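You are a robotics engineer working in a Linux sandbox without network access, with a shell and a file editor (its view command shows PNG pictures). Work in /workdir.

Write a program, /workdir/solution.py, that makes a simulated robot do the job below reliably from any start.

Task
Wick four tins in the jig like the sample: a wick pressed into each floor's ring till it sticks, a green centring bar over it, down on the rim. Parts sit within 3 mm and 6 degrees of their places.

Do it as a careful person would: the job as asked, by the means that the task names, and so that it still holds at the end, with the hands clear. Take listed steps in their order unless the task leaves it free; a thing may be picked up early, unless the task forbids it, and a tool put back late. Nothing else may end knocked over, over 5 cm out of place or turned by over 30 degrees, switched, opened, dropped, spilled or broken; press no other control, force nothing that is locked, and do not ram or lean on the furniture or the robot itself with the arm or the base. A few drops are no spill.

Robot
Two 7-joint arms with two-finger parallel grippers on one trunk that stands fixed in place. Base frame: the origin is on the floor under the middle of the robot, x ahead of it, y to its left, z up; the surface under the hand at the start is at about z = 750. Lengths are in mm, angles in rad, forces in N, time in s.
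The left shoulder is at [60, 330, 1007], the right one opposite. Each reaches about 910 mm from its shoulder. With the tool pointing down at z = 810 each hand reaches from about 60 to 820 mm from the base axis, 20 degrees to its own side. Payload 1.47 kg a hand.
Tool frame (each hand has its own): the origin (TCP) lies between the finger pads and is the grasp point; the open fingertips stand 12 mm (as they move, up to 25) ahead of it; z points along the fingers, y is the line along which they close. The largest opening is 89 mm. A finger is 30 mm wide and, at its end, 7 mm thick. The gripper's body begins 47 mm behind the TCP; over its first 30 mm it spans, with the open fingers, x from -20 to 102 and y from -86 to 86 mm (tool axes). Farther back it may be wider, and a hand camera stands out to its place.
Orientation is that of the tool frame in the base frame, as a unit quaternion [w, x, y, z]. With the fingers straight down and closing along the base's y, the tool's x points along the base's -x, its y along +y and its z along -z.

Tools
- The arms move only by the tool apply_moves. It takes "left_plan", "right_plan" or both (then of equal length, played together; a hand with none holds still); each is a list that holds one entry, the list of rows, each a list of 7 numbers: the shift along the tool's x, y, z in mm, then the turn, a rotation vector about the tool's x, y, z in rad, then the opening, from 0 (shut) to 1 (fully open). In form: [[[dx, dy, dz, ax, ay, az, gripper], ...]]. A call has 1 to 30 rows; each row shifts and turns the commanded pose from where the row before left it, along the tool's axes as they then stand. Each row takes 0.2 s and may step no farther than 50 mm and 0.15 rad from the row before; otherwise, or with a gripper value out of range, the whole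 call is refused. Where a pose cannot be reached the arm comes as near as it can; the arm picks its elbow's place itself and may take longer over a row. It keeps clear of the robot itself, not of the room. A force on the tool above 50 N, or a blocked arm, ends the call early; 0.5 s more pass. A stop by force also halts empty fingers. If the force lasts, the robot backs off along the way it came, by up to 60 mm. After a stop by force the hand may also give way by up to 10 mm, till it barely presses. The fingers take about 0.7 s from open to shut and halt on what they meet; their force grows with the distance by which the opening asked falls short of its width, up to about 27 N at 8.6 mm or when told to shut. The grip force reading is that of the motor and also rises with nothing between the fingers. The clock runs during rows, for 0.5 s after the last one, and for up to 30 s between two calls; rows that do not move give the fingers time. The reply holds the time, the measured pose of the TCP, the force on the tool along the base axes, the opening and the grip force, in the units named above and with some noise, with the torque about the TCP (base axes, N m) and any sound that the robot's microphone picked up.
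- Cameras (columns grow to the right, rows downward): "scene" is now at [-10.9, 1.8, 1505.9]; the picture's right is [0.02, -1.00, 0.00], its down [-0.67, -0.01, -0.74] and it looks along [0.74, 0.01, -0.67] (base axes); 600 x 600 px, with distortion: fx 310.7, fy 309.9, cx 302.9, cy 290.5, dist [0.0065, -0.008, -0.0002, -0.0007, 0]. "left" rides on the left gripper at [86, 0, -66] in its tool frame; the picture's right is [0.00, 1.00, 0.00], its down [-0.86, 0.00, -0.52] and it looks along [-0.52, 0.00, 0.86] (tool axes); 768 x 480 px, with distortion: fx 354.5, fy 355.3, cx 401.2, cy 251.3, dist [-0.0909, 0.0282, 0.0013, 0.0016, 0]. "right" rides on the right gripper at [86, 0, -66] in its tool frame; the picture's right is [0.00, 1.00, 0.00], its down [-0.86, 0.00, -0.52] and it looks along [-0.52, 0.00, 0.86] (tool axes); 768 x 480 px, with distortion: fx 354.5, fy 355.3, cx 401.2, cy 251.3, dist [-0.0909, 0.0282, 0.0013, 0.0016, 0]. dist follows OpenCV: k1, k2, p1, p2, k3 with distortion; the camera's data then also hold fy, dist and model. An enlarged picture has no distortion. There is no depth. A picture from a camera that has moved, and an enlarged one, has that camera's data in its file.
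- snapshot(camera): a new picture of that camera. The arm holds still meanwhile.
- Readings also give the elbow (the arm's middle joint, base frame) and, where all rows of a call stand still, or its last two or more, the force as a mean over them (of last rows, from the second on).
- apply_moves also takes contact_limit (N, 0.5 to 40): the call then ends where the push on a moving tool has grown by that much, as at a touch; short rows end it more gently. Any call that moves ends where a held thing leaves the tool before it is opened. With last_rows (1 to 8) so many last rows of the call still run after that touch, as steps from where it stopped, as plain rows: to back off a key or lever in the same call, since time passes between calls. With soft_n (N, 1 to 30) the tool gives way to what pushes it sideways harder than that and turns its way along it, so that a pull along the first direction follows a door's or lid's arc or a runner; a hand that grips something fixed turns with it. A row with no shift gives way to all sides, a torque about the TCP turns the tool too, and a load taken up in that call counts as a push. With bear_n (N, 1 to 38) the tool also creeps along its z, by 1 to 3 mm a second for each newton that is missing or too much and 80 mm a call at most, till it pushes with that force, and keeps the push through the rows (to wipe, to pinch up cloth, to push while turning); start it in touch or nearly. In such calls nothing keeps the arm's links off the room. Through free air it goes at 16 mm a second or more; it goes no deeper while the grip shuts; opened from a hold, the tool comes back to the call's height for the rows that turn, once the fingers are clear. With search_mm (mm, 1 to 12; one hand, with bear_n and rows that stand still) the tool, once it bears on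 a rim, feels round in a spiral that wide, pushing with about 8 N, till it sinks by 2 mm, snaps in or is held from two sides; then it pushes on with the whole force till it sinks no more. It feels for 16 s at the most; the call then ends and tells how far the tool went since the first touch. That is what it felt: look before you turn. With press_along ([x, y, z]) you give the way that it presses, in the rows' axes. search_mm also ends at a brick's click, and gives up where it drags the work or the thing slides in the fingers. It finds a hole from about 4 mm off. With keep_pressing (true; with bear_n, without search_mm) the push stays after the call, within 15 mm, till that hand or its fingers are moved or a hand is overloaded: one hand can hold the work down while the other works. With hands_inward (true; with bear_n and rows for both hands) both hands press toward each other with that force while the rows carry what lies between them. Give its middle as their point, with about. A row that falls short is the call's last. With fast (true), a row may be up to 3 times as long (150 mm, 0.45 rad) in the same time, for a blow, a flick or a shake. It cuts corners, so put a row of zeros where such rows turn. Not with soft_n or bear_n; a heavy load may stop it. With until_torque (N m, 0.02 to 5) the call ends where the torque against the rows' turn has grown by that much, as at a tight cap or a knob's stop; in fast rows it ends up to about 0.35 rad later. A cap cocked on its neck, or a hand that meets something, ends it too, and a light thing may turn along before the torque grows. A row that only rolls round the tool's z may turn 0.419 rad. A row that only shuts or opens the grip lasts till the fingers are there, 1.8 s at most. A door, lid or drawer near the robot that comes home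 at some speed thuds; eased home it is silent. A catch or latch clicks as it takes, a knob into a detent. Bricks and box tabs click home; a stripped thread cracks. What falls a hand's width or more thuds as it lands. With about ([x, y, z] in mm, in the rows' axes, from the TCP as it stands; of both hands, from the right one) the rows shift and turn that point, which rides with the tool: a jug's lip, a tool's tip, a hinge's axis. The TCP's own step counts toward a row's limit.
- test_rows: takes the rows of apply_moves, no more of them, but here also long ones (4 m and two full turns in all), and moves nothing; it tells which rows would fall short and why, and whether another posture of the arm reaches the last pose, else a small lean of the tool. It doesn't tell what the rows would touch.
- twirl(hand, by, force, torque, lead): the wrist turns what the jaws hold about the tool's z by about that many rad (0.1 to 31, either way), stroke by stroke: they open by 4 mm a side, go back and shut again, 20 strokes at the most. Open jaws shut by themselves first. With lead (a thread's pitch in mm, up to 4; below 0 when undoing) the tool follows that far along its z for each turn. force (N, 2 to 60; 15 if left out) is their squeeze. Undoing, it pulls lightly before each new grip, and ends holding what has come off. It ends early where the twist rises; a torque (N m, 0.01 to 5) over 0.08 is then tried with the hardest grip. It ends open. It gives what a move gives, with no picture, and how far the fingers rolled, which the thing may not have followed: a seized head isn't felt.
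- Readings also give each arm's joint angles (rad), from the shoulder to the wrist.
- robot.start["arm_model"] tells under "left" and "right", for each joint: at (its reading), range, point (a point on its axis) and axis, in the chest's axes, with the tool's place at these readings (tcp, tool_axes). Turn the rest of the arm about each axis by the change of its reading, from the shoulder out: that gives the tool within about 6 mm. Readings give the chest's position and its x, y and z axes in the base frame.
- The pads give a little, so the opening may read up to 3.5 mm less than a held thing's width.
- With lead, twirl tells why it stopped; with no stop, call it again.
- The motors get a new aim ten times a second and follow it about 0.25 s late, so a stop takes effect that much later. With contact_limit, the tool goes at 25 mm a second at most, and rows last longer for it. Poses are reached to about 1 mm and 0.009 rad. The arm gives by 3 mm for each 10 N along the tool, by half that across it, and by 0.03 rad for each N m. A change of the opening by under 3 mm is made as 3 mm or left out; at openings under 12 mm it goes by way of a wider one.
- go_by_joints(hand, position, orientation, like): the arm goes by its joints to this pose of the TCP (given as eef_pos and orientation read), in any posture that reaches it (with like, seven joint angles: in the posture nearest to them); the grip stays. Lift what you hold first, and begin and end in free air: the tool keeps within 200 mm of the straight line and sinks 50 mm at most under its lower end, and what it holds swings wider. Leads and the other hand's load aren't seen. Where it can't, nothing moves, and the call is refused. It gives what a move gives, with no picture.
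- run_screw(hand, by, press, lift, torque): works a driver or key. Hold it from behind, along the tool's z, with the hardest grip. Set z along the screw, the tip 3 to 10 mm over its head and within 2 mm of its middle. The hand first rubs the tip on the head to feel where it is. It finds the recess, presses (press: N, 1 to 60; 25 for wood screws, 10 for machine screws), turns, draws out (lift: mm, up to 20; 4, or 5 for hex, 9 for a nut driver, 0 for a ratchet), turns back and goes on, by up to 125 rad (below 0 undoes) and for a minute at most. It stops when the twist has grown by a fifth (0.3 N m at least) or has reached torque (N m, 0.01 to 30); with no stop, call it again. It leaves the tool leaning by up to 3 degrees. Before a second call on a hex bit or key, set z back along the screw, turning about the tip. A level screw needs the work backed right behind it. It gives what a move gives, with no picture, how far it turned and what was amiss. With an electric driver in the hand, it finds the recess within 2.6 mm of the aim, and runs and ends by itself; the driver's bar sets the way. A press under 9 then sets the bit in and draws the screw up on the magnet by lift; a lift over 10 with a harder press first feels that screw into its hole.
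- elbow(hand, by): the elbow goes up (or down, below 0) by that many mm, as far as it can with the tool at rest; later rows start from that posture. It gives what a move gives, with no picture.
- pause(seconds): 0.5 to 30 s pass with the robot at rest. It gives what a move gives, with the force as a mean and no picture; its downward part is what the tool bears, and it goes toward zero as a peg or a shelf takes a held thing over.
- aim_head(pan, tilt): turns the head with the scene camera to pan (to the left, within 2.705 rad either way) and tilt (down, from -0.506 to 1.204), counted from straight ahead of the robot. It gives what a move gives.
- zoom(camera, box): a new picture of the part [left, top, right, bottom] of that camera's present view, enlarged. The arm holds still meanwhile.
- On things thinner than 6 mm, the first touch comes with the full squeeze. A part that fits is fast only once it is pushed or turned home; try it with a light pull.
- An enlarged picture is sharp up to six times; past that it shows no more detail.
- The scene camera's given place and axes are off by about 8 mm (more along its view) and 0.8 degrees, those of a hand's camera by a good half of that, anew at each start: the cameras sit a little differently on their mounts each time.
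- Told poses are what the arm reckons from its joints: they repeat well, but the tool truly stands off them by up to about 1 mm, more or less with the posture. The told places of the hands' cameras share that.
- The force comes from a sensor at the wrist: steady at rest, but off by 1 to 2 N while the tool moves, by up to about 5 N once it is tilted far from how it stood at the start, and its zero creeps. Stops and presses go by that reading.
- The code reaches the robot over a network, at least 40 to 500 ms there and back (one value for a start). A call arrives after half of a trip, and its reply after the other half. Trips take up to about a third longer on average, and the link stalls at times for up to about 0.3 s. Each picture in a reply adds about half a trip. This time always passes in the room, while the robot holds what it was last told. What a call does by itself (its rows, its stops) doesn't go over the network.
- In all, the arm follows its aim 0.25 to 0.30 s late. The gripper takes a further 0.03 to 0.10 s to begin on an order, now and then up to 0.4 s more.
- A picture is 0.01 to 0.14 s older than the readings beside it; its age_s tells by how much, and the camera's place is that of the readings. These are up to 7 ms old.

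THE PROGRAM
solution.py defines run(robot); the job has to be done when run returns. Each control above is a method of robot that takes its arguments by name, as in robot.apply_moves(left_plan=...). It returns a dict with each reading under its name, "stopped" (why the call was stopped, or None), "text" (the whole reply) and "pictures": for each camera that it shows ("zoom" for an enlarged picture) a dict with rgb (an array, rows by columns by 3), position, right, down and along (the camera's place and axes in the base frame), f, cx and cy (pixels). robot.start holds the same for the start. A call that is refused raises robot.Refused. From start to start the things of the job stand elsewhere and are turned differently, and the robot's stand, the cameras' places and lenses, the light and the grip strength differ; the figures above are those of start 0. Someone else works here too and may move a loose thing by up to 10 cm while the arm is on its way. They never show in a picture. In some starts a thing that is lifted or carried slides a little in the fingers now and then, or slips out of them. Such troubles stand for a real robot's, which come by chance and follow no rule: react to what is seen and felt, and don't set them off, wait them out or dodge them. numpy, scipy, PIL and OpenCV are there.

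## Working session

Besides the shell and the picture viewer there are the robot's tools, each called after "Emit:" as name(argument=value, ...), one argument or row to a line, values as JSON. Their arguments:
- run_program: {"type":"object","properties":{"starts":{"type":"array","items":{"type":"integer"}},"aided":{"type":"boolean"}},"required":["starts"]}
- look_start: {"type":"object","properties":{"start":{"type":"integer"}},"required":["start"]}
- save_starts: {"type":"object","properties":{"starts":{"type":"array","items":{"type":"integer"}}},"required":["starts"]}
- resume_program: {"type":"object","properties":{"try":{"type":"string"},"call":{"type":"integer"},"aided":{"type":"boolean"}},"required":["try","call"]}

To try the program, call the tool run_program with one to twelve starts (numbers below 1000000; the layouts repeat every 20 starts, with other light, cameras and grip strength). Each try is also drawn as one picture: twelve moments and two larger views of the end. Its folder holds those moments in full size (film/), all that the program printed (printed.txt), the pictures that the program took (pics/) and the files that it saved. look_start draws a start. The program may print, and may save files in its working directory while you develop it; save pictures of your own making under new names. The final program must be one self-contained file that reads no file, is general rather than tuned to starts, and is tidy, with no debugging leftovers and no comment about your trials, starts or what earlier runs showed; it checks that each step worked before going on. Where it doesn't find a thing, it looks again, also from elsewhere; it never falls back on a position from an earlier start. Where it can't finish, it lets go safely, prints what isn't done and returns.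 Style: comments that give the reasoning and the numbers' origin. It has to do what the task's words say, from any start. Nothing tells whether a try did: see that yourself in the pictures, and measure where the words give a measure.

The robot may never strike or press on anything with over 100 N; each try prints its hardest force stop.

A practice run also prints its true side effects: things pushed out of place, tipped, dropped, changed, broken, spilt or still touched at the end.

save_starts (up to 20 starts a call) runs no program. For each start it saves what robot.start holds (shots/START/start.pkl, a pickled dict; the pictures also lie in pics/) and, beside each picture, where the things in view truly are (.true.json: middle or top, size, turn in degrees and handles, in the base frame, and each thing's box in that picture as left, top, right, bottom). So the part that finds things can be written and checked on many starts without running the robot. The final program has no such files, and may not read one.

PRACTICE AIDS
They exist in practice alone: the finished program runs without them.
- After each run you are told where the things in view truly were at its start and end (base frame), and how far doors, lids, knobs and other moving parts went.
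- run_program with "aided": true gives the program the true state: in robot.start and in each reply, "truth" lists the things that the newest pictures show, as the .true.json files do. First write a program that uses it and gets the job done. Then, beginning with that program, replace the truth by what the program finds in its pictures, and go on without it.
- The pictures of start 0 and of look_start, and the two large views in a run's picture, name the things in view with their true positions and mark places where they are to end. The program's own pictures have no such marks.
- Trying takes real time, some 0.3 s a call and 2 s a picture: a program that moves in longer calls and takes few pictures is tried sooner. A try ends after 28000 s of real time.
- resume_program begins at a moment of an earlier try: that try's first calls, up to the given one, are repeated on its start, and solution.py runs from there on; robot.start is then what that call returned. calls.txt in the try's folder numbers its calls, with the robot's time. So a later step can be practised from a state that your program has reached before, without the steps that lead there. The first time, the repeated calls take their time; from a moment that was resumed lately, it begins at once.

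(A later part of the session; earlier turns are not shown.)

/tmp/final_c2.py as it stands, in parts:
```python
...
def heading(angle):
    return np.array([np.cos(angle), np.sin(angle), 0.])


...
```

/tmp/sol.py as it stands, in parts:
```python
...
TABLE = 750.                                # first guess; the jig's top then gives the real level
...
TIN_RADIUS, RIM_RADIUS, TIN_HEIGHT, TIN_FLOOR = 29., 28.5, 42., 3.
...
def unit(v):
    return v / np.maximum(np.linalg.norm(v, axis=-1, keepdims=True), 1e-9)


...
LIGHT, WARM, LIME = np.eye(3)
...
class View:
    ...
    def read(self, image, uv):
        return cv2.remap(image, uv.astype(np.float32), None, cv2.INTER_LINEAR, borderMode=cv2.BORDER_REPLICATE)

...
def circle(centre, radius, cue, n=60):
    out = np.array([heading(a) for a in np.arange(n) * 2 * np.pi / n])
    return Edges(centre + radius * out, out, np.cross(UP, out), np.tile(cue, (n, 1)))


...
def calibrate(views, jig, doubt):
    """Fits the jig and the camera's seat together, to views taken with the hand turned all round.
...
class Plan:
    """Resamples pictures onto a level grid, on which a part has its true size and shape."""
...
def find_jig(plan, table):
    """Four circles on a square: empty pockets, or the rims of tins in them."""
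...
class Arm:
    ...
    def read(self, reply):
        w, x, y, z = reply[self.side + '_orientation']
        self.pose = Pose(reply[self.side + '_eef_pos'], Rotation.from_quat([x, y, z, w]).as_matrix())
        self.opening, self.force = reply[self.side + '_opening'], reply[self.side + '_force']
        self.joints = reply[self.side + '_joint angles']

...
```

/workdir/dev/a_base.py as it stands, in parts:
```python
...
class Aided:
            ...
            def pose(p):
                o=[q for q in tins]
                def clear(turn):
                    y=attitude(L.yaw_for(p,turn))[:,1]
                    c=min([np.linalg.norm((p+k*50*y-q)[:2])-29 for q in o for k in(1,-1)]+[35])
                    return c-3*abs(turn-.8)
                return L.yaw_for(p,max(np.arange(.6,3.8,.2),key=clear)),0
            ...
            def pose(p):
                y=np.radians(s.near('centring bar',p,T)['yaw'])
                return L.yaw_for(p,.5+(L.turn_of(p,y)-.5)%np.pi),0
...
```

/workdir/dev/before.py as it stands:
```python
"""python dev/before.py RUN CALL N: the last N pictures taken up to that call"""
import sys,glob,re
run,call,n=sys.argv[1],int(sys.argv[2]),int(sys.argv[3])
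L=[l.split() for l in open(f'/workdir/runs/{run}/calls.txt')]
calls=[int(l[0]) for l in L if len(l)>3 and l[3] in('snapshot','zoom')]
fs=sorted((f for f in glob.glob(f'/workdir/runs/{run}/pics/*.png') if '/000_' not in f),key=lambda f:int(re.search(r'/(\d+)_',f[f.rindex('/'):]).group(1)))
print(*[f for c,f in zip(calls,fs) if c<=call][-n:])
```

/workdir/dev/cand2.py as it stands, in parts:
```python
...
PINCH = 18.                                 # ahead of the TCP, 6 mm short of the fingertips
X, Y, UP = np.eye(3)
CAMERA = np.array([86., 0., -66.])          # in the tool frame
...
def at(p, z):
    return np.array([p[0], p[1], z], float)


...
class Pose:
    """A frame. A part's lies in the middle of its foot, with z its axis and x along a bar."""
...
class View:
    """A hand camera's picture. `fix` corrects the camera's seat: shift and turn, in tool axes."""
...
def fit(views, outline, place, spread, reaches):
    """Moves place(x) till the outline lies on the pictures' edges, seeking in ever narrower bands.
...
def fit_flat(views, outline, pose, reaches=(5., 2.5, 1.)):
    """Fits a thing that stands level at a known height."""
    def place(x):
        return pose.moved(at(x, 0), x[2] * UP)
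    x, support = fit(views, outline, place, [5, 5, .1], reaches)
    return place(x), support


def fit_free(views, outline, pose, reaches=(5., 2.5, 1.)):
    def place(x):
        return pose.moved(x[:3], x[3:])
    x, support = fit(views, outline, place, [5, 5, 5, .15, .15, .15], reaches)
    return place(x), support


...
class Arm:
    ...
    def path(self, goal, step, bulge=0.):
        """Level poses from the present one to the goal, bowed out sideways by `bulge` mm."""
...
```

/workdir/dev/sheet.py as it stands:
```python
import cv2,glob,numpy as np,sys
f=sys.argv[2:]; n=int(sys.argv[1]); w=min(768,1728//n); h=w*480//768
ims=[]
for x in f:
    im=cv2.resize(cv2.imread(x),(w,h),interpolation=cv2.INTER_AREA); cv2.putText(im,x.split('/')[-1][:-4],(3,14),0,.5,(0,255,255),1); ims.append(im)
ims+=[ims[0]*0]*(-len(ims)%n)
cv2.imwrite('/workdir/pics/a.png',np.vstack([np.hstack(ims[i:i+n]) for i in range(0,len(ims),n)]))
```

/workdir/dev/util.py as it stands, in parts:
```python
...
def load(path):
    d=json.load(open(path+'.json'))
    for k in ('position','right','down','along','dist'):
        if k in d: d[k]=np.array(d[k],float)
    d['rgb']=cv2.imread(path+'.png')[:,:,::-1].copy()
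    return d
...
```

View /workdir/pics/a.png

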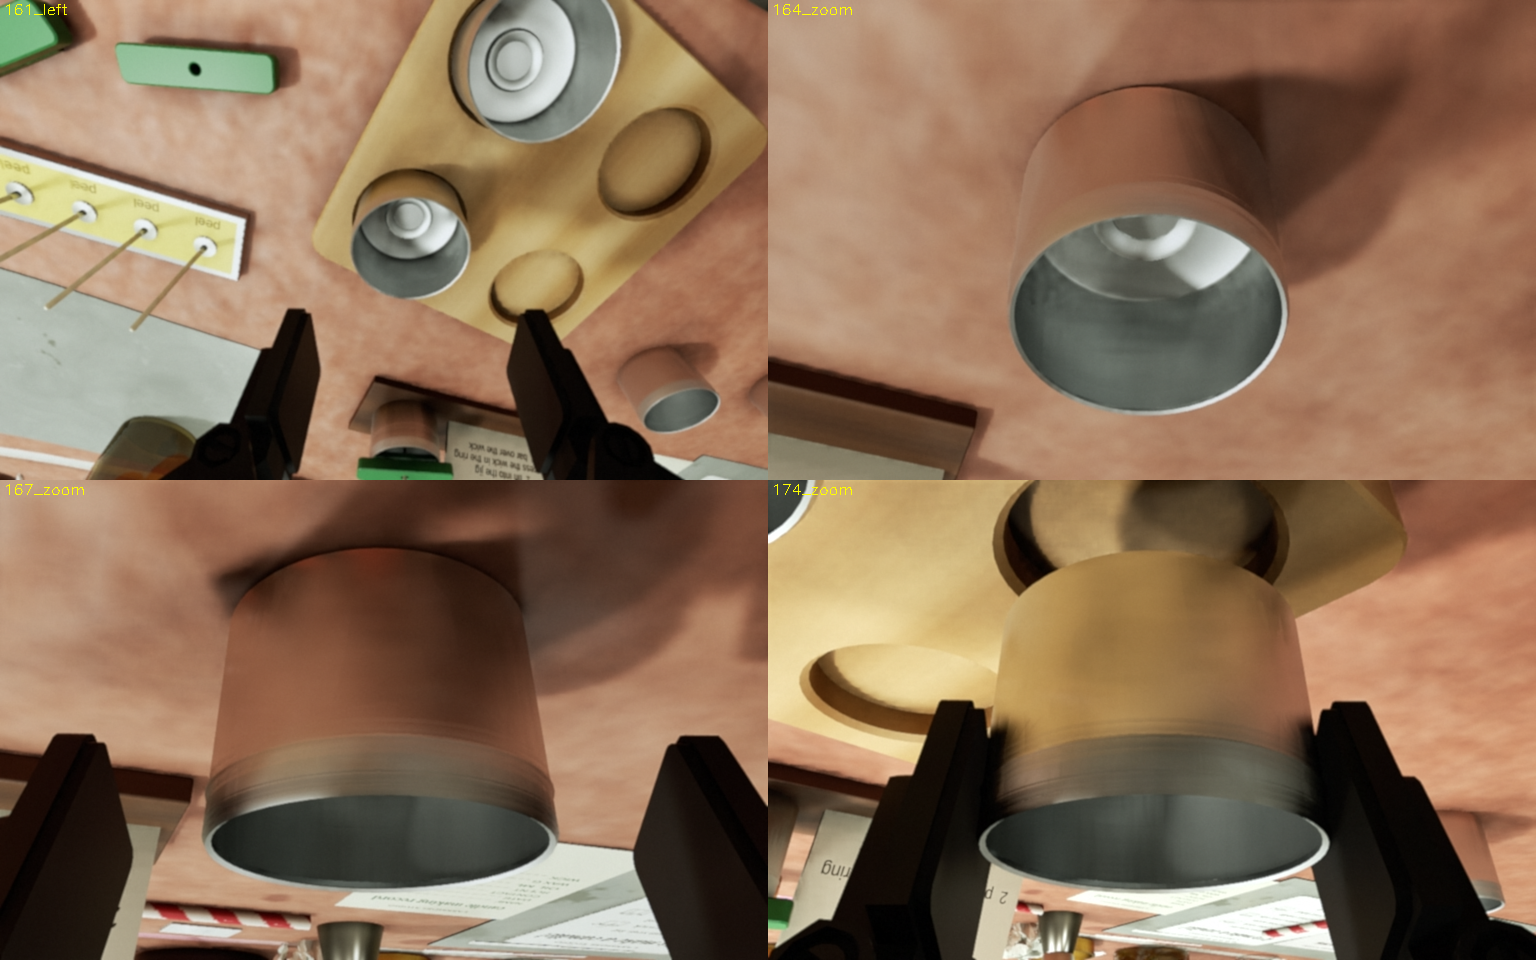

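```bash
cd /workdir; cat > dev/mishaps.py <<'E'
"""pictures that were last before a new scan"""
import sys,glob,re
def pics(run):
    L=[l.split() for l in open(f'/workdir/runs/{run}/calls.txt')]
    calls=[(int(l[0]),l[3]) for l in L if len(l)>3 and l[3] in('snapshot','zoom')]
    fs=sorted((f for f in glob.glob(f'/workdir/runs/{run}/pics/*.png') if '/000_' not in f),key=lambda f:int(re.search(r'/(\d+)_',f[f.rindex('/'):]).group(1)))
    return [(c,k,f) for (c,k),f in zip(calls,fs)]
if __name__=='__main__':
  for run in sys.argv[1:]:
    P=pics(run)
    for i in range(len(P)-6):
        if P[i][1]=='zoom' and all(p[1]=='snapshot' for p in P[i+1:i+7]): print(run,P[i][0],P[i][2])
E
python dev/mishaps.py 079_start2714 079_start2820 079_start2309 079_start2117; cat runs/079_start2714/pics/$(ls runs/079_start2714/pics | grep zoom.json | head -1); ls dev
```

```text
079_start2714 125 /workdir/runs/079_start2714/pics/147_zoom.png
079_start2714 205 /workdir/runs/079_start2714/pics/234_zoom.png
079_start2714 325 /workdir/runs/079_start2714/pics/361_zoom.png
079_start2714 665 /workdir/runs/079_start2714/pics/713_zoom.png
079_start2714 793 /workdir/runs/079_start2714/pics/844_zoom.png
079_start2820 121 /workdir/runs/079_start2820/pics/142_zoom.png
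079_start2820 274 /workdir/runs/079_start2820/pics/307_zoom.png
079_start2820 584 /workdir/runs/079_start2820/pics/628_zoom.png
079_start2820 758 /workdir/runs/079_start2820/pics/807_zoom.png
079_start2820 906 /workdir/runs/079_start2820/pics/958_zoom.png
079_start2309 144 /workdir/runs/079_start2309/pics/166_zoom.png
079_start2309 516 /workdir/runs/079_start2309/pics/559_zoom.png
079_start2309 638 /workdir/runs/079_start2309/pics/684_zoom.png
079_start2117 143 /workdir/runs/079_start2117/pics/168_zoom.png
079_start2117 530 /workdir/runs/079_start2117/pics/576_zoom.png
079_start2117 656 /workdir/runs/079_start2117/pics/706_zoom.png
{"position": [503.5, 419.4, 942.8], "right": [-0.9975, -0.071, -0.0021], "down": [-0.0619, 0.8535, 0.5175], "along": [-0.035, 0.5162, -0.8557], "f": 869.0, "cx": 350.4, "cy": 299.5, "age_s": 0.028}a_base.py
a_job.py
a_motion.py
b_vision.py
before.py
build.sh
cand1.py
cand2.py
chaos.sh
data.py
debug.py
e1.py
e2.py
e3.py
e4.py
e5.py
ends.py
h.py
layouts.py
lib0.py
mishaps.py
resume.py
scans.py
sheet.py
src_c1
src_c2
src_ctx10
src_ctx11
src_ctx5
src_ctx7
src_ctx8
src_ctx9
sum.sh
t1.py
t10.py
t11.py
t12.py
t13.py
t14.py
t15.py
t16.py
t17.py
t18.py
t19.py
t2.py
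t20.py
t21.py
t22.py
t23.py
t24.py
t25.py
t26.py
t27.py
t28.py
t29.py
t3.py
t30.py
t31.py
t32.py
t33.py
t34.py
t35.py
t4.py
t5.py
t6.py
t7.py
t7.sh
t8.py
t9.py
track.py
util.py
x1.py
x10.py
x11.py
x2.py
x3.py
x4.py
x5.py
x6.py
x7.py
x8.py
x9.py
```

```bash
cd /workdir; R=runs/079_start; python dev/sheet.py 3 ${R}2714/pics/147_zoom.png ${R}2714/pics/234_zoom.png ${R}2714/pics/361_zoom.png ${R}2820/pics/142_zoom.png ${R}2820/pics/307_zoom.png ${R}2820/pics/628_zoom.png ${R}2309/pics/166_zoom.png ${R}2117/pics/168_zoom.png; cat dev/util.py | head -60; cat dev/t35.py | head -50
```

```text
import json, numpy as np, cv2, sys
sys.path.insert(0,'/workdir/dev')
from lib0 import project
def load(path):
    d=json.load(open(path+'.json'))
    for k in ('position','right','down','along','dist'):
        if k in d: d[k]=np.array(d[k],float)
    d['rgb']=cv2.imread(path+'.png')[:,:,::-1].copy()
    return d
def ortho(pic,c,z,half,res):
    n=int(2*half*res); g=(np.arange(n)-(n-1)/2)/res
    X,Y=np.meshgrid(c[0]-g,c[1]-g,indexing='ij')
    uv=project(pic,np.stack([X.ravel(),Y.ravel(),np.full(X.size,z)],1)).astype(np.float32).reshape(n,n,2)
    return cv2.remap(pic['rgb'],uv[...,0],uv[...,1],cv2.INTER_CUBIC)
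def save(name,rgb): cv2.imwrite('/workdir/pics/'+name+'.png',np.ascontiguousarray(rgb[:,:,::-1]) if rgb.ndim==3 else rgb)
def ray(pic,u,v):
    if pic.get('dist') is not None:
        K=np.array([[pic['f'],0,pic['cx']],[0,pic['fy'],pic['cy']],[0,0,1]])
        x,y=cv2.undistortPoints(np.array([[[u,v]]],float),K,pic['dist'])[0,0]
    else: x,y=(u-pic['cx'])/pic['f'],(v-pic['cy'])/pic['f']
    d=pic['along']+x*pic['right']+y*pic['down']; return pic['position'],d/np.linalg.norm(d)
def tri(rays):
    A=sum(np.eye(3)-np.outer(d,d) for o,d in rays); b=sum((np.eye(3)-np.outer(d,d))@o for o,d in rays)
    P=np.linalg.solve(A,b); return P.round(1),[round(float(np.linalg.norm(np.cross(P-o,d))),2) for o,d in rays]
def onz(pic,u,v,z):
    o,d=ray(pic,u,v); return o+d*(z-o[2])/d[2]
"""coverage of righting: random lying parts"""
import sys,pickle,glob,json,time; sys.path.insert(0,'/tmp')
from sol import *
import sol
rng=np.random.default_rng(int(sys.argv[2]) if len(sys.argv)>2 else 0)
class R: pass
def make(n):
    r=R(); r.start=pickle.load(open(f'/workdir/shots/{n}/start.pkl','rb')); job=Job(r)
    tr=json.load(open(glob.glob(f'/workdir/shots/{n}/pics/*scene.true.json')[0]))
    tr=tr if isinstance(tr,list) else tr['things']
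    j=[t for t in tr if t['name']=='wicking jig'][0]
    job.place_jig(Pose([*j['centre'][:2],772.]))
    for t in tr:
        for k,nm in ((TIN,'candle tin'),(WICK,'tabbed wick'),(BAR,'centring bar')):
            if t['name']==nm: job.loose.append(Part(k,Pose(np.array(t['centre'])-k.height/2*UP,rot(np.radians(t.get('turn',t.get('yaw',0)))*UP))))
    job.first_places=[Part(p.kind,p.pose) for p in job.loose]
    job.loose=[p for p in job.loose if p.kind is not TIN]
    for k in job.pockets: k.parts[TIN]=Part(TIN,k.floor)
    for k in job.pockets[:rng.integers(4)]: k.parts[WICK]=Part(WICK,k.place_of(WICK)); job.loose.remove([p for p in job.loose if p.kind is WICK][-1])
    return job
what=sys.argv[1]; res={}
def options(job,part):
    for i,(goals,arm) in enumerate(product(job.ways_up(part),(job.left,job.right))):
        g,goal=job.choose_grasp(arm,part,goals)
        if g:
            hold=g.tool.inverse()*part.pose; tool=job.stances_at(arm,part,hold,g.width,goal)[0][1]
            return ('LRTUlr' if part.lies_flat else 'LRlr')[i]+(f'{yaw_and_lean(tool.R)[1]:+.0f}' if i in(2,3) and part.lies_flat else ''),tool*hold,g
    return '-',None,None
for it in range(int(sys.argv[3]) if len(sys.argv)>3 else 60):
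    job=make(rng.integers(20)); kind=WICK if what=='wick' else BAR
    part=[p for p in job.loose if p.kind is kind][0]
    while 1:
        a=[p for p in job.first_places if p.kind is kind][rng.integers(4)].pose.p; p=a+(job.jig.p-a)*rng.random()+rng.normal(0,50,3); yaw=rng.random()*2*np.pi
        Rm=rot(yaw*UP)@(rot(1.655*Y) if what=='wick' else rot({'side':np.pi/2,'down':np.pi}[what]*X))
        part.pose=Pose(p,Rm); part.pose=part.pose.moved((750-part.points[:,2].min())*UP)
        if min(beside(part.points,b).min() for b in job.blocks(part))>0: break
    gap=min(beside(part.points,b).min() for b in job.blocks(part)); p0=part.middle-job.jig.p
    seq='';t=time.time()
    for _ in range(5):
        s,pose,g=options(job,part); seq+=s
        if pose is None: break
        part.pose=pose
        if s[0] in 'TU':
            k=min(job.pockets,key=lambda k:apart(k.floor.p,pose.p)); tilt=rng.uniform(.6,.92); d=bearing(pose.R[:,2])+rng.normal(0,.2); h=6.9*np.sin(tilt)
            part.pose=Pose(k.floor.p+(3+h)*UP+heading(d)*(27-(39-h)*np.tan(tilt)),rot(d*UP)@rot(tilt*Y)); p0=np.r_[k.centre[:2],tilt*57]; yaw=d; continue
        if kind is WICK and s[0] in 'lr': part.pose=Pose(at(pose.p,756.9),rot(bearing(pose.R[:,2])*UP)@rot(1.655*Y))
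        if pose.tilt<.45: seq+='!'; break
        if kind is BAR:
            k=np.round(pose.tilt/(np.pi/2)); ax=unit(np.cross(UP,pose.R[:,2])); part.pose=pose.moved(0,(k*np.pi/2-pose.tilt)*ax,part.middle); part.pose=part.pose.moved((750-part.points[:,2].min())*UP)
    res[seq]=res.get(seq,0)+1
```

View /workdir/pics/a.png

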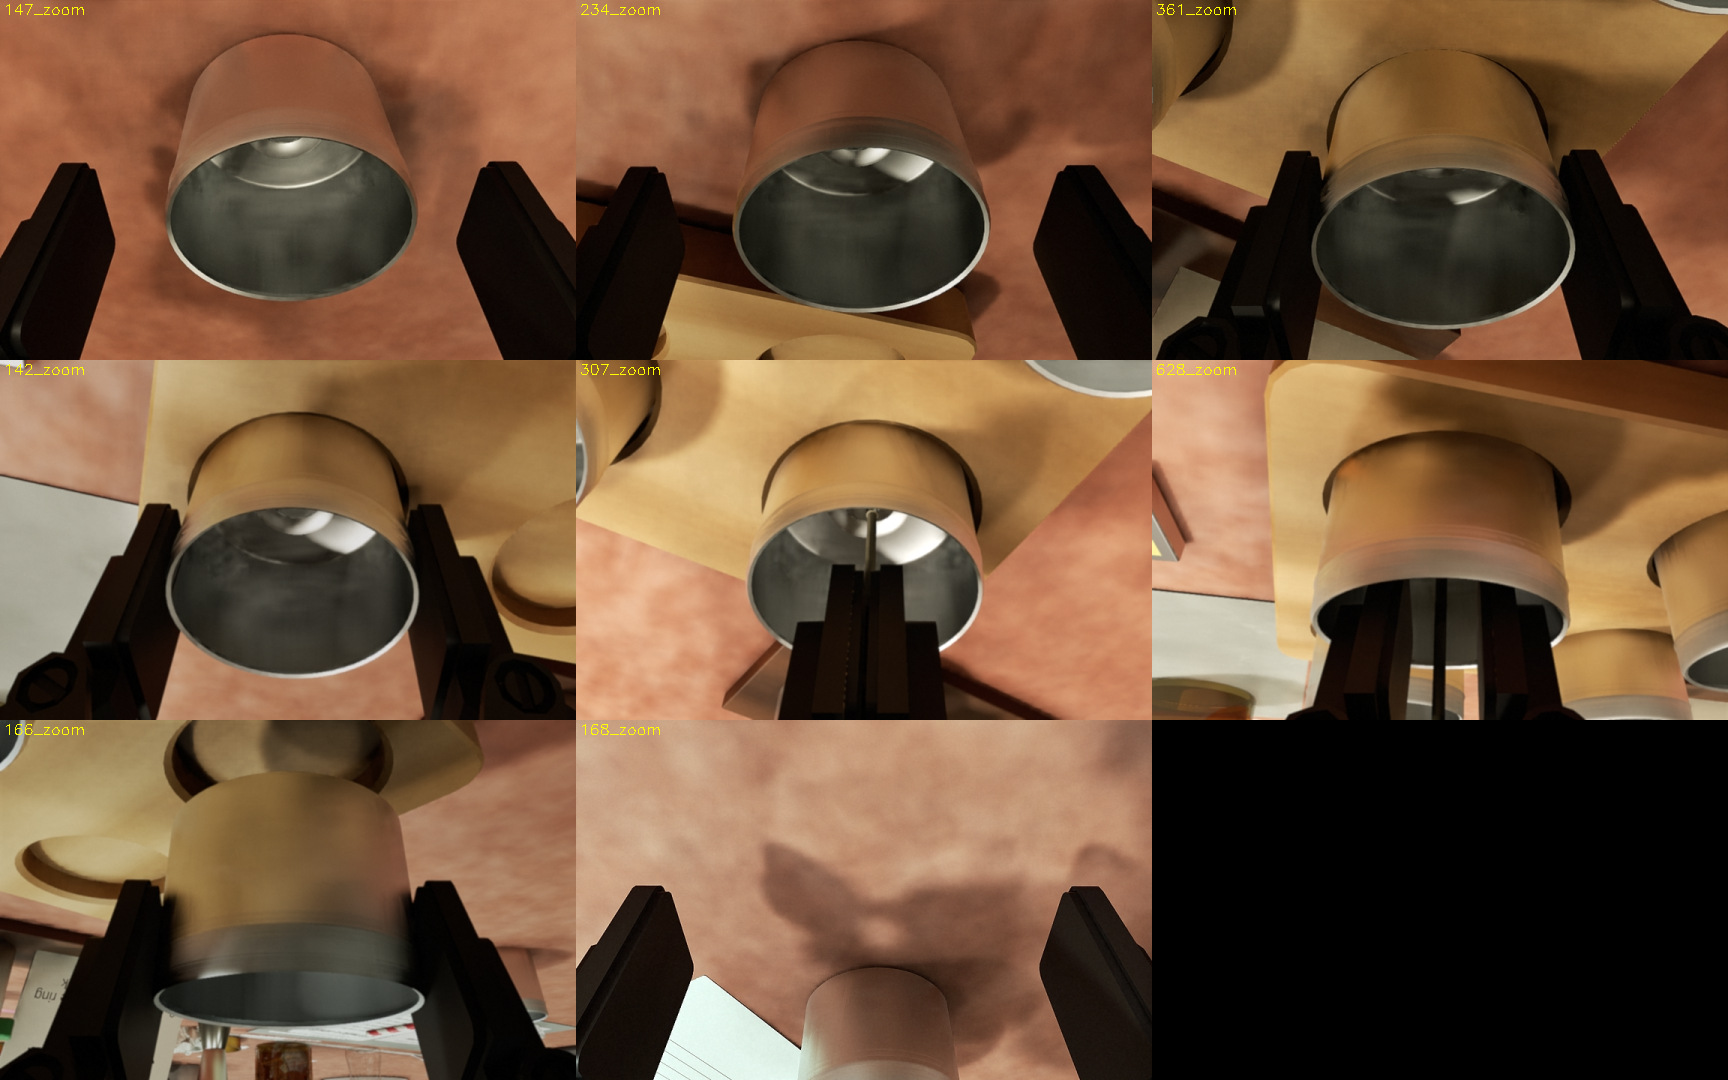

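```bash
cd /workdir; cp dev/cand2.py /tmp/sol.py; cat > dev/t36.py <<'E'
import sys,json,glob; sys.path[:0]=['/tmp','/workdir/dev']
from sol import *
from util import load
from mishaps import pics
np.set_printoptions(precision=2,suppress=True,linewidth=200)
def tool_of(run,pic):
    s=load(f'/workdir/runs/{run}/pics/000_left'); 
    A0=np.array([s['right'],s['down'],s['along']]); R0=np.diag([-1.,1,-1])
    return A0
CAM=np.array([[0,1,0],[-.857,0,-.515],[-.515,0,.857]])
def view(f,fix,opening):
    p=load(f[:-4]); A=np.array([p['right'],p['down'],p['along']]); U,_,Vt=np.linalg.svd(A.T@CAM); R=U@Vt
    tool=Pose(p['position']-R@CAMERA,R); return View(p,tool,opening,fix)
for run,ref,name,op,lev in (('2714','2714','147',89,0),('2714','2714','234',89,0),('2714','2714','361',58,12),('2820','2820','142',58,12),('2820','2820','307',2,12),('2820','2820','628',16,12)):
    m=[json.loads(l) for l in open(f'runs/080_start{ref}/meta.jsonl')]; mm=[x for x in m if x['side']=='left' and x['jig']][0]
    fix=np.array(mm['fix']); table=mm['jig'][2]-22
    v=view(f'runs/079_start{run}/pics/{name}_zoom.png',fix,op)
    c=at(v.tool(PINCH*UP),table+lev)
    flat,s=fit_flat([v],tin_outline,Pose(c),(4.,2.5,1.5,1.))
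    x,s2=fit([v],tin_outline,flat.moved,[2,2,4],(4.,2.,1.,.7))
    fr,s3=fit_free([v],tin_outline,flat,(4.,2.5,1.5,1.))
    print(run,name,'flat',flat.p-c,round(s,2),'xyz',x,round(s2,2),'free',fr.p-c,round(np.degrees(fr.tilt),1),round(s3,2),'tool tilt',round(np.degrees(np.arccos(-v.tool.R[2,2])),1))
E
python dev/t36.py; grep -h "^take_stock" -A12 runs/080_*/log.txt | grep "\[tin" | grep -v "tilt 0.0" | cut -c1-150
```

```text
2714 147 flat [-0.89  1.41  0.  ] 0.33 xyz [ 0.17 -1.45  1.18] 0.98 free [-0.59 -0.23  1.27] 0.3 0.99 tool tilt 0.1
2714 234 flat [2.08 1.02 0.  ] 0.26 xyz [-1.38 -0.54  1.2 ] 0.97 free [0.73 0.75 1.17] 0.4 0.97 tool tilt 0.1
2714 361 flat [1.74 1.56 0.  ] 0.22 xyz [-0.42 -0.19  0.72] 0.22 free [0.27 0.64 0.31] 1.5 0.25 tool tilt 1.4
2820 142 flat [2.54 0.99 0.  ] 0.4 xyz [-1.88 -0.46  2.38] 0.98 free [1.51 0.74 1.91] 0.5 0.98 tool tilt 0.4
2820 307 flat [2.03 0.11 0.  ] 0.9 xyz [-0.03  0.    0.04] 0.91 free [ 2.12  0.51 -0.1 ] 0.5 0.92 tool tilt 5.9
2820 628 flat [2.22 0.78 0.  ] 0.35 xyz [ 0.08  0.05 -0.  ] 0.35 free [2.32 0.59 0.01] 0.3 0.36 tool tilt 23.2
        [tin [497.  505.5 749.3] tilt 1.5 err [ 0.9  2.  -0.7] truetilt 0] 0.82
```

```bash
cd /workdir; python - <<'E'
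import glob,re,numpy as np
seqs=[]
for f in sorted(glob.glob('runs/0[5-9]*/log.txt')):
    cur=[];intin=False
    for l in open(f):
        if l.startswith('check_hold') and '[tin' in l: cur=[];intin=True; tt=re.search(r'tilt ([\d.]+)(?:.*truetilt (\d+))?',l).groups()
        if intin and l.startswith('off_centre'):
            m=re.search(r'\[(.*?), (.*?)\]',l); cur.append((float(m[1]),float(m[2])))
        if intin and (l.startswith('set_tin') or l.startswith('!! set_tin')):
            seqs.append((f.split('/')[1],tt,cur,l[:2]=='!!'));intin=False
print(len(seqs), np.bincount([len(s[2]) for s in seqs]))
first=np.array([np.hypot(*s[2][0]) for s in seqs if s[2]]); print(np.percentile(first,[10,50,90,97,100]))
for s in seqs:
    if s[2] and (len(s[2])>=5 or max(np.hypot(*o) for o in s[2])>1.7): print(s)
E
```

```text
122 [ 2 23 36 31  8 22]
[0.31460499 0.79362537 1.39391163 1.71140856 3.21403174]
('055_start10', ('0.3', '0'), [(-0.8, -0.8), (-0.3, -0.6), (0.0, 0.5), (0.3, -0.4), (-0.4, 0.4)], False)
('055_start10', ('0.3', '0'), [(-1.7, -0.7), (0.1, 0.0)], False)
('056_start8', ('0.1', '0'), [(-1.9, -0.2), (-0.7, -0.4), (0.1, -0.5), (-0.2, 0.1)], False)
('057_start10', ('0.0', '0'), [(-0.7, -0.7), (-0.2, 0.3), (0.1, -0.7), (0.5, 0.4), (-0.6, -0.1)], False)
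('057_start4', ('0.4', '0'), [(-1.4, -0.1), (-1.1, -0.5), (-0.3, 0.5), (0.4, 0.6), (-0.8, -0.5)], False)
('057_start6', ('0.3', '0'), [(-0.2, -0.4), (0.2, 0.8), (-0.3, -0.9), (0.3, 0.8), (-0.5, -0.2)], False)
('063_start19', ('0.3', '0'), [(-1.0, 1.0), (-0.4, 0.0), (-0.5, 0.2), (0.6, -0.4), (-0.2, 0.4)], False)
('063_start19', ('0.3', '1'), [(-1.1, 0.6), (-0.1, 0.5), (0.2, -0.6), (-0.4, 0.0), (-0.3, 0.0)], False)
('063_start59', ('0.2', '0'), [(-0.8, -0.6), (0.5, 0.5), (-0.6, -0.6), (0.4, 0.7), (-0.0, 0.0)], False)
('063_start59', ('0.3', '0'), [(-0.7, -0.1), (-0.4, -0.3), (0.7, -0.0), (0.5, -0.0), (0.3, -0.2)], False)
('065_start12', ('0.5', '0'), [(-0.4, 0.3), (-0.5, 0.3), (0.0, -0.4), (0.1, 0.6), (0.1, -0.2)], False)
('065_start16', ('0.5', '0'), [(-1.1, 0.2), (-0.5, 0.3), (0.8, -0.2), (-0.7, 0.1), (0.0, 0.3)], False)
('066_start17', ('0.1', '0'), [(0.3, -0.3), (0.3, -0.4), (0.1, 0.6), (-0.5, -0.5), (0.1, 0.6)], False)
('074_start120', ('0.2', '0'), [(-0.5, 0.5), (-0.5, 0.1), (-0.4, -0.0), (-0.9, 0.1), (-0.4, -0.3)], False)
('074_start201', ('0.3', '0'), [(0.5, -0.6), (0.5, 0.2), (-0.7, -0.4), (0.3, 0.4), (-0.1, -0.5)], False)
('075_start1009', ('0.3', '0'), [(-1.2, -0.3), (-1.4, 0.0), (-1.3, -0.2), (-0.6, -0.2), (0.0, 0.0)], False)
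('075_start1110', ('0.3', '0'), [(-1.6, 0.2), (0.7, -0.1), (0.5, 0.1), (-0.7, 0.0), (-0.1, 0.3)], False)
('075_start1110', ('0.1', '0'), [(-0.9, 0.6), (-0.5, -0.6), (0.1, 0.5), (0.3, -0.4), (-0.1, 0.3)], False)
('075_start120', ('0.3', '0'), [(-1.0, -0.6), (0.3, -0.4), (0.4, -0.2), (-0.7, -0.0), (0.3, 0.2)], False)
('075_start1211', ('0.5', '0'), [(-0.1, -0.4), (-0.1, -0.4), (-0.4, 0.2), (0.5, -0.1), (-0.6, 0.4)], False)
('075_start1211', ('0.3', '0'), [(-0.7, 0.8), (0.5, -0.3), (0.3, -0.5), (-0.4, 0.3), (-0.6, 0.2)], False)
('080_start2309', ('0.2', '0'), [(1.0, 0.0), (0.9, -0.3), (0.1, -0.4), (0.5, -0.4), (-0.4, 0.3)], False)
('080_start2714', ('0.5', '2'), [(-3.2, -0.3), (-2.7, -0.6), (-2.4, -0.3), (-2.9, -0.8), (-2.6, -0.5)], True)
('080_start2714', ('0.3', '0'), [(-1.3, -1.3), (-1.0, -0.4), (-0.5, -0.6), (-0.7, -0.7), (-0.7, -0.6)], False)
```

```bash
cd /workdir; cat > dev/t37.py <<'E'
import sys,json,glob; sys.path[:0]=['/tmp','/workdir/dev']
from sol import *
from util import load
from mishaps import pics
np.set_printoptions(precision=2,suppress=True,linewidth=200)
CAM=np.array([[0,1,0],[-.857,0,-.515],[-.515,0,.857]])
def view(f,fix,opening):
    p=load(f[:-4]); A=np.array([p['right'],p['down'],p['along']]); U,_,Vt=np.linalg.svd(A.T@CAM); R=U@Vt
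    tool=Pose(p['position']-R@CAMERA,R); return View(p,tool,opening,fix)
def calib(run):
    P=[p[2] for p in pics(run)]
    jig=find_jig(Plan([view(f,np.zeros(6),0) for f in P[:3]],(250,-400),(900,650)),TABLE)[0]
    return calibrate([view(f,np.zeros(6),0) for f in P[3:9]],jig,10.)
if __name__=='__main__':
  for run in sorted(glob.glob('runs/079*')+glob.glob('runs/080*')):
    run=run[5:]; jig,fix,s=calib(run); print(run,jig.p,fix[:3],fix[3:]*1e3,round(s,2))
E
python dev/t37.py; grep -h "^lower\|^press" runs/080_start2820/log.txt | cut -c1-140 | head -30
```

```text
079_start2016 [564.42 239.65 770.72] [ 1.91 -5.1  -5.47] [-1.32 10.77 -3.9 ] 0.91
079_start2117 [564.65 201.08 771.34] [-1.15 -0.82  5.47] [-5.91 -9.2  -8.32] 0.88
079_start2218 [615.99 191.12 770.45] [ 1.16 -0.12  0.58] [-4.84 -0.14  1.94] 0.87
079_start2309 [568.02 148.71 770.37] [ 1.44 -5.04 -1.97] [-1.73 -2.83 -7.06] 0.81
079_start2410 [662.95 172.47 770.64] [ 8.21  0.41 -6.45] [10.86 -4.05 -3.6 ] 0.82
079_start2511 [574.28 199.5  770.04] [-0.27  3.51 -0.82] [ 4.42 -5.4   2.41] 0.88
079_start2613 [464.58  40.01 769.85] [ 3.04  3.62 -9.04] [ 6.76 -0.56 -7.89] 0.91
079_start2714 [515.08 140.62 769.78] [ 0.95 -4.57  3.  ] [ 5.87 -5.23 12.29] 0.92
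079_start2820 [639.5  62.9 769.9] [ 3.46  4.12 -4.64] [4.13 3.52 2.23] 0.84
079_start2901 [465.5  140.68 770.16] [ 1.31 -0.12  0.64] [ -2.39  -4.67 -12.36] 0.84
079_start3005 [549.45 215.92 770.74] [-1.69 -0.9  -1.45] [-0.73  1.47 -6.63] 0.91
079_start3119 [515.46 139.14 769.86] [-0.07  4.54  2.22] [-10.38   6.48   0.36] 0.86
080_start2309 [568.23 148.71 771.17] [ 1.48 -4.29 -2.62] [ 0.04 -2.99 -2.22] 0.81
080_start2714 [514.97 140.67 769.16] [ 1.04 -4.78  3.66] [ 4.92 -6.44 12.13] 0.92
080_start2820 [639.51  62.78 769.76] [ 3.28  4.3  -4.66] [5.49 5.05 0.57] 0.84
lower (0.0s): over 0.5 [tin [590.3  17.  759.8] tilt 0.3 err [ 0.2 -0.9 -2.2] truetilt 0] x=[-0.17 -0.26 -0.12  0.  ] sup=1.00
lower (0.0s): over 0.4 [tin [590.6  17.4 759.7] tilt 0.3 err [ 0.5 -0.5 -2.3] truetilt 0] x=[0.61 0.18 0.  ] sup=1.00
lower (0.0s): over 0.5 [tin [591.   17.2 759.8] tilt 0.4 err [ 0.9 -0.7 -2.2] truetilt 0] x=[0.53 0.   0.  ] sup=1.00
lower (0.0s): over -0.3 [tin [685.3  14.1 759. ] tilt 0.1 err [ 0.2  0.1 -3. ] truetilt 0] x=[ 0.   -0.19  0.61  0.  ] sup=0.97
lower (0.0s): over 1.0 [tin [594.2 112.4 760.2] tilt 0.2 err [ 0.1 -0.6 -1.8] truetilt 0] x=[ 0.04 -0.52 -0.57  0.  ] sup=0.94
lower (0.0s): over 1.5 [tin [689.3 108.3 760.8] tilt 0.3 err [ 0.2 -0.6 -1.2] truetilt 0] x=[-0.26 -0.55 -0.61  0.  ] sup=0.93
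lower (0.0s): over 1.0 [tin [689.2 108.6 760.3] tilt 0.2 err [ 0.1 -0.4 -1.7] truetilt 0] x=[-0.67 -0.29  0.  ] sup=1.00
lower (0.0s): over 1.3 [tin [688.4 108.4 760.6] tilt 0.2 err [ 0.3 -0.6 -1.4] truetilt 0] x=[-0.38 -0.28 -0.  ] sup=1.00
lower (0.0s): over -1.2 [wick [688.1 108.3 766.1] tilt 0.2 err [-0.   0.3 -1.9] truetilt 0] x=[ 0.    0.29 -0.02  0.  ] sup=0.86
press F [0.1, 0.5, 2.7] idle 0.0 over [0.5 0.1 0.1] [wick [688.2 108.5 762.6] tilt 0.1 err [ 0.1  0.4 -2.4] truetilt 0]
lower (0.0s): over 0.8 [wick [593.2 112.1 768.1] tilt 0.1 err [ 1.1  0.1 -2.9] truetilt 0] x=[-0.   -0.23 -0.19  0.  ] sup=0.78
press F [-0.5, 0.5, 2.5] idle 0.5 over [-0.2 -0.   0.7] [wick [594.3 112.7 762.2] tilt 0.1 err [ 1.2 -0.3 -2.8] truetilt 0]
lower (0.0s): over -0.5 [wick [685.2  13.9 766.8] tilt 0.2 err [ 1.3 -0.1 -3.2] truetilt 0] x=[-0.02 -0.13  0.24  0.  ] sup=0.84
press F [0.0, -0.4, 2.4] idle 0.5 over [-0.6 -0.1  0.7] [wick [686.   13.9 762.2] tilt 0.1 err [ 0.9 -0.  -2.8] truetilt 0]
lower (0.0s): over -1.1 [wick [591.5  17.1 766.1] tilt 0.2 err [ 1.6 -0.8 -2.9] truetilt 0] x=[ 0.05 -0.76 -1.68  0.32] sup=0.40
press F [-0.1, 1.1, 3.0] idle 0.6 over [ 0.3 -0.5  0.7] [wick [591.2  17.1 762. ] tilt 0.1 err [ 1.2  0.1 -3. ] truetilt 0]
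lower (0.0s): over -0.4 [wick [590.   17.5 766.9] tilt 0.1 err [ 1.   0.5 -2.1] truetilt 0] x=[ 0.17 -0.32  0.  ] sup=0.18
press F [-0.2, 0.4, 3.3] idle 0.1 over [ 0.1 -0.4 -0. ] [wick [590.9  16.7 762.8] tilt 0.1 err [ 0.9 -0.3 -2.2] truetilt 0]
lower (0.0s): over -0.5 [wick [589.9  16.5 766.8] tilt 0.1 err [ 0.9  0.5 -2.2] truetilt 0] x=[-2.33 -0.74 -0.  ] sup=0.23
press F [0.4, 0.5, 3.0] idle 0.2 over [ 0.2  0.  -0.1] [wick [591.1  17.3 762.8] tilt 0.1 err [ 1.   0.3 -2.2] truetilt 0]
lower (0.0s): over -0.9 [bar [688.2 108.  842.8] tilt 0.2 err [-0.7 -1.  -2.2] truetilt 0] x=[-0.61  0.21 -0.05  0.  ] sup=0.95
lower (0.0s): over -0.9 [bar [592.9 112.  842.8] tilt 0.3 err [-1.1 -1.  -2.2] truetilt 0] x=[-0.24  0.49 -0.47  0.  ] sup=0.91
lower (0.0s): over 0.3 [bar [685.2  12.9 844.1] tilt 0.2 err [ 0.2 -1.1 -1.9] truetilt 0] x=[-0.65 -0.02 -0.84  0.  ] sup=0.90
lower (0.0s): over -0.2 [bar [589.9  17.1 843.5] tilt 0.0 err [-0.1 -0.9 -2.5] truetilt 0] x=[-0.52  0.91 -0.13 -0.02] sup=0.22
lower (0.0s): over -0.2 [wick [687.1 107.8 767.1] tilt 0.0 err [-2.  -1.2  1.1] truetilt 0] x=[-1.07 -0.5   0.  ] sup=0.66
press F [-0.1, -0.1, 2.1] idle 0.0 over [-0.2 -0.  -2.8] [wick [690.1 108.8 765.6] tilt 0.1 err [-2.  -1.3  0.6] truetilt 0]
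lower (0.0s): over 0.0 [wick [690.2 108.9 767.3] tilt 0.1 err [ 0.2 -1.1 -2.7] truetilt 0] x=[ 1.38  0.29 -0.  ] sup=0.44
press F [0.0, 0.2, 2.4] idle 0.1 over [-0.1 -0.4  0.4] [wick [690.9 108.8 762.4] tilt 0.1 err [ 0.9 -0.2 -2.6] truetilt 0]
lower (0.0s): over 0.6 [wick [593.4 111.9 767.9] tilt 0.1 err [ 0.4 -0.2 -2.1] truetilt 0] x=[ 0.54 -0.22 -0.  ] sup=0.81
press F [-0.4, 0.2, 3.0] idle 0.1 over [0.2 0.2 0.1] [wick [594.5 111.9 762.7] tilt 0.2 err [ 0.5 -0.3 -2.3] truetilt 0]
```

```bash
cd /workdir; nproc; cat > dev/t38.py <<'E'
import sys,json,glob,re,pickle; sys.path[:0]=['/tmp','/workdir/dev']
from sol import *
from util import load
from mishaps import pics
from multiprocessing import Pool
def lip(r): return lambda eye: circle(TIN_HEIGHT*UP,r,LIGHT,90)
def one(run):
    try:
        M=[json.loads(l) for l in open(f'runs/{run}/meta.jsonl')]; P=pics(run); L=open(f'runs/{run}/log.txt').read().split('\n')
    except Exception as e: return []
    P=P[-len(M):] if len(P)>=len(M) else None
    if not P: return []
    idx=[i for i,l in enumerate(L) if ' PIC ' in l]; out=[]
    for m,(c,k,f),i in zip(M,P,idx):
        l=L[i+1]
        g=re.search(r'\[tin \[([^\]]*)\]',l)
        if k!='zoom' or not g or not (l.startswith('measure tin') or l.startswith('check_hold')): continue
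        p=np.array(g[1].split(),float); w,x,y,z=m['q']; tool=Pose(m['p'],Rotation.from_quat([x,y,z,w]).as_matrix())
        v=View(load(f[:-4]),tool,m['opening'],np.array(m['fix']))
        e=v.origin-p-42*UP; el=np.degrees(np.arcsin(unit(e)[2])); d=unit(at(e,0))
        row=[run,f,m['tag'],el,np.linalg.norm(e),m['opening']]
        for o in (tin_outline,lip(27.7)):
            q,s=fit_flat([v],o,Pose(p),(4.,2.5,1.5,1.)); xx,s2=fit([v],o,Pose(p).moved,[5,5,2],(4.,2.5,1.5,1.))
            row+=[s,(q.p-p)@d,(q.p-p)@np.cross(UP,d),s2,xx@d,xx[2]]
        out.append(row)
    return out
runs=[r[5:] for r in sorted(glob.glob('runs/0[6-8]*')) if glob.glob(r+'/meta.jsonl')]
with Pool(4) as p: R=sum(p.map(one,runs),[])
pickle.dump(R,open('/tmp/rims.pkl','wb')); print(len(R),len(runs))
E
time OMP_NUM_THREADS=1 python dev/t38.py; cat > /tmp/s.py <<'E'
import pickle,numpy as np
np.set_printoptions(precision=2,suppress=True,linewidth=200)
R=pickle.load(open('/tmp/rims.pkl','rb')); A=np.array([r[3:] for r in R],float)
for lo,hi in((0,15),(15,20),(20,25),(25,30),(30,36),(36,45),(45,90)):
  for nm,mask in(('tin grip',A[:,2]>50),('other',A[:,2]<=50)):
    a=A[(A[:,0]>=lo)&(A[:,0]<hi)&mask]
    if len(a): print(lo,hi,nm,len(a),'warm flat',np.percentile(a[:,3],[0,5,50]),'free',np.percentile(a[:,6],[0,5,50]),'| light flat',np.percentile(a[:,9],[0,5,50]),'free',np.percentile(a[:,12],[0,5,50]),'| dflat',np.percentile(a[:,10]-a[:,4],[10,50,90]),'dz',np.median(a[:,8]).round(2),np.median(a[:,14]).round(2))
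E
python /tmp/s.py
```

```text
2
1409 33
0 15 tin grip 8 warm flat [0.47 0.51 0.61] free [0.46 0.5  0.82] | light flat [0.37 0.54 0.91] free [0.89 0.9  0.91] | dflat [1.29 2.32 2.86] dz 0.59 -0.39
20 25 other 23 warm flat [0.51 0.52 0.65] free [0.5  0.56 0.67] | light flat [0.54 0.54 0.68] free [0.67 0.7  1.  ] | dflat [0.71 1.17 1.48] dz 0.37 -0.78
25 30 other 16 warm flat [0.64 0.66 0.76] free [0.69 0.69 0.79] | light flat [0.58 0.64 0.76] free [0.91 0.93 0.97] | dflat [0.76 1.01 1.25] dz 0.3 -0.89
30 36 tin grip 18 warm flat [0.05 0.39 0.92] free [0.21 0.74 0.93] | light flat [0.12 0.55 0.9 ] free [0.09 0.75 0.93] | dflat [0.96 1.06 1.17] dz 0.09 -0.54
30 36 other 21 warm flat [0.76 0.78 0.89] free [0.77 0.78 0.9 ] | light flat [0.42 0.47 0.65] free [0.78 0.79 0.89] | dflat [0.67 0.95 1.16] dz 0.09 -0.93
36 45 tin grip 390 warm flat [0.05 0.59 0.94] free [0.05 0.8  0.97] | light flat [0.1  0.56 0.81] free [0.08 0.79 0.93] | dflat [0.77 1.02 1.26] dz -0.01 -0.66
36 45 other 68 warm flat [0.72 0.77 0.9 ] free [0.75 0.8  0.91] | light flat [0.47 0.59 0.75] free [0.72 0.75 0.91] | dflat [0.95 1.12 1.24] dz -0.15 -0.76
45 90 tin grip 203 warm flat [0.04 0.16 0.96] free [0.03 0.16 0.98] | light flat [0.07 0.17 0.66] free [0.06 0.18 0.69] | dflat [0.44 0.7  0.92] dz -0.35 -0.31
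45 90 other 662 warm flat [0.46 0.53 0.63] free [0.55 0.61 0.71] | light flat [0.37 0.45 0.62] free [0.37 0.48 0.64] | dflat [0.87 1.02 1.14] dz -0.67 0.3
real	0m53.987s
user	1m41.538s
sys	0m2.135s
```

```bash
cd /workdir; cat > dev/t39.py <<'E'
import sys,json,glob; sys.path[:0]=['/tmp','/workdir/dev']
from t37 import *
def lip_outline(eye): return circle(TIN_HEIGHT*UP,27.7,LIGHT,90)
def refit(view,pose,sp=(4,4,2)):
    return [(np.round(x,1).tolist(),round(s,2)) for x,s in (fit([view],o,pose.moved,sp,(4.,2.5,1.5,1.)) for o in (tin_outline,lip_outline))]
C={r:calib('079_start'+r) for r in ('2714','2820','2309','2117')}
rng=np.random.default_rng(0); chance=[]
for run,name,op,lev in (('2714','147',89,0),('2714','234',89,0),('2714','361',58,12),('2820','142',58,12),('2820','307',2,12),('2820','628',16,12),('2309','166',58,None),('2117','168',89,0)):
    jig,fix,_=C[run]; table=jig.p[2]-22
    v=view(f'runs/079_start{run}/pics/{name}_zoom.png',fix,op)
    c=v.tool(PINCH*UP); c=at(c,table+lev) if lev is not None else c-28*UP
    flat,s=fit_flat([v],tin_outline,Pose(c),(4.,2.5,1.5,1.))
    print(run,name,'pinch h',round(v.tool(PINCH*UP)[2]-c[2],1),'flat',flat.p-c,round(s,2),refit(v,Pose(c)))
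    if name=='361':
        for dz in(2,4,6,8): print('   ',dz,refit(v,Pose(c+dz*UP)))
    for _ in range(25):
        r=refit(v,Pose(c+heading(rng.random()*6.3)*rng.uniform(12,60))); chance+=[[s if np.hypot(*x[:2])<9 else 0 for x,s in r]]
print(np.percentile(chance,[50,90,99,100],axis=0))
E
python dev/t39.py
```

```text
2714 147 pinch h 28.5 flat [-1.01  1.3   0.  ] 0.45 [([-0.9, -0.0, 1.1], np.float64(0.99)), ([-0.9, -0.8, 0.7], np.float64(0.91))]
2714 234 pinch h 27.7 flat [1.95 1.14 0.  ] 0.29 [([0.6, 0.6, 1.1], np.float64(0.97)), ([1.1, 0.7, -0.0], np.float64(0.91))]
2714 361 pinch h 35.5 flat [1.64 1.65 0.  ] 0.22 [([1.2, 1.4, 0.7], np.float64(0.24)), ([1.3, 0.3, 0.4], np.float64(0.16))]
    2 [([0.3, 0.8, 0.3], np.float64(0.22)), ([0.1, -0.3, 0.1], np.float64(0.16))]
    4 [([1.3, 0.8, 3.2], np.float64(0.51)), ([5.6, 3.6, -0.1], np.float64(0.4))]
    6 [([0.8, 0.6, 1.6], np.float64(0.53)), ([5.0, 3.3, -1.6], np.float64(0.42))]
    8 [([0.3, 0.3, -0.0], np.float64(0.59)), ([4.6, 3.0, -2.9], np.float64(0.38))]
2820 142 pinch h 29.3 flat [2.51 0.91 0.  ] 0.37 [([0.6, 0.3, 2.4], np.float64(0.98)), ([-0.1, -0.0, 2.1], np.float64(0.95))]
2820 307 pinch h 52.8 flat [ 2.04 -0.05  0.  ] 0.9 [([2.0, -0.1, 0.1], np.float64(0.9)), ([1.7, -0.2, -0.8], np.float64(0.97))]
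2820 628 pinch h 38.5 flat [2.16 0.65 0.  ] 0.3 [([0.9, 0.1, 0.4], np.float64(0.33)), ([1.6, 0.2, -0.6], np.float64(0.36))]
2309 166 pinch h 28.0 flat [6.43 2.79 0.  ] 0.24 [([1.8, 0.5, 1.4], np.float64(0.37)), ([0.6, 1.8, 1.0], np.float64(0.72))]
2117 168 pinch h 26.8 flat [ 0.12 -0.38  0.  ] 0.0 [([0.0, -0.1, -0.0], np.float64(0.0)), ([-0.3, 0.9, 0.3], np.float64(0.04))]
[[0.03 0.06]
 [0.14 0.15]
 [0.28 0.55]
 [0.29 0.59]]
```

```bash
cd /workdir; python dev/sheet.py 3 $(python dev/before.py 079_start2820 584 12); sed -n 555,586p runs/079_start2820/calls.txt | cut -c1-120
```

```text
555 698.1 s zoom
556 699.1 s apply_moves
557 699.3 s zoom
558 700.5 s apply_moves
559 701.6 s apply_moves
560 702.6 s apply_moves
561 703.8 s apply_moves
562 704.9 s apply_moves
563 706.0 s apply_moves
564 707.1 s apply_moves
565 708.2 s apply_moves
566 710.5 s apply_moves
567 711.5 s apply_moves
568 711.7 s zoom
569 712.0 s zoom
570 713.2 s apply_moves
571 714.3 s apply_moves
572 714.5 s zoom
573 714.7 s zoom
574 715.7 s apply_moves
575 716.0 s zoom
576 717.0 s apply_moves
577 717.2 s zoom
578 718.2 s apply_moves
579 718.3 s zoom
580 719.5 s apply_moves
581 721.9 s apply_moves
582 723.3 s apply_moves
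583 723.5 s zoom
584 723.8 s zoom
585 725.4 s apply_moves
586 725.5 s test_rows
```

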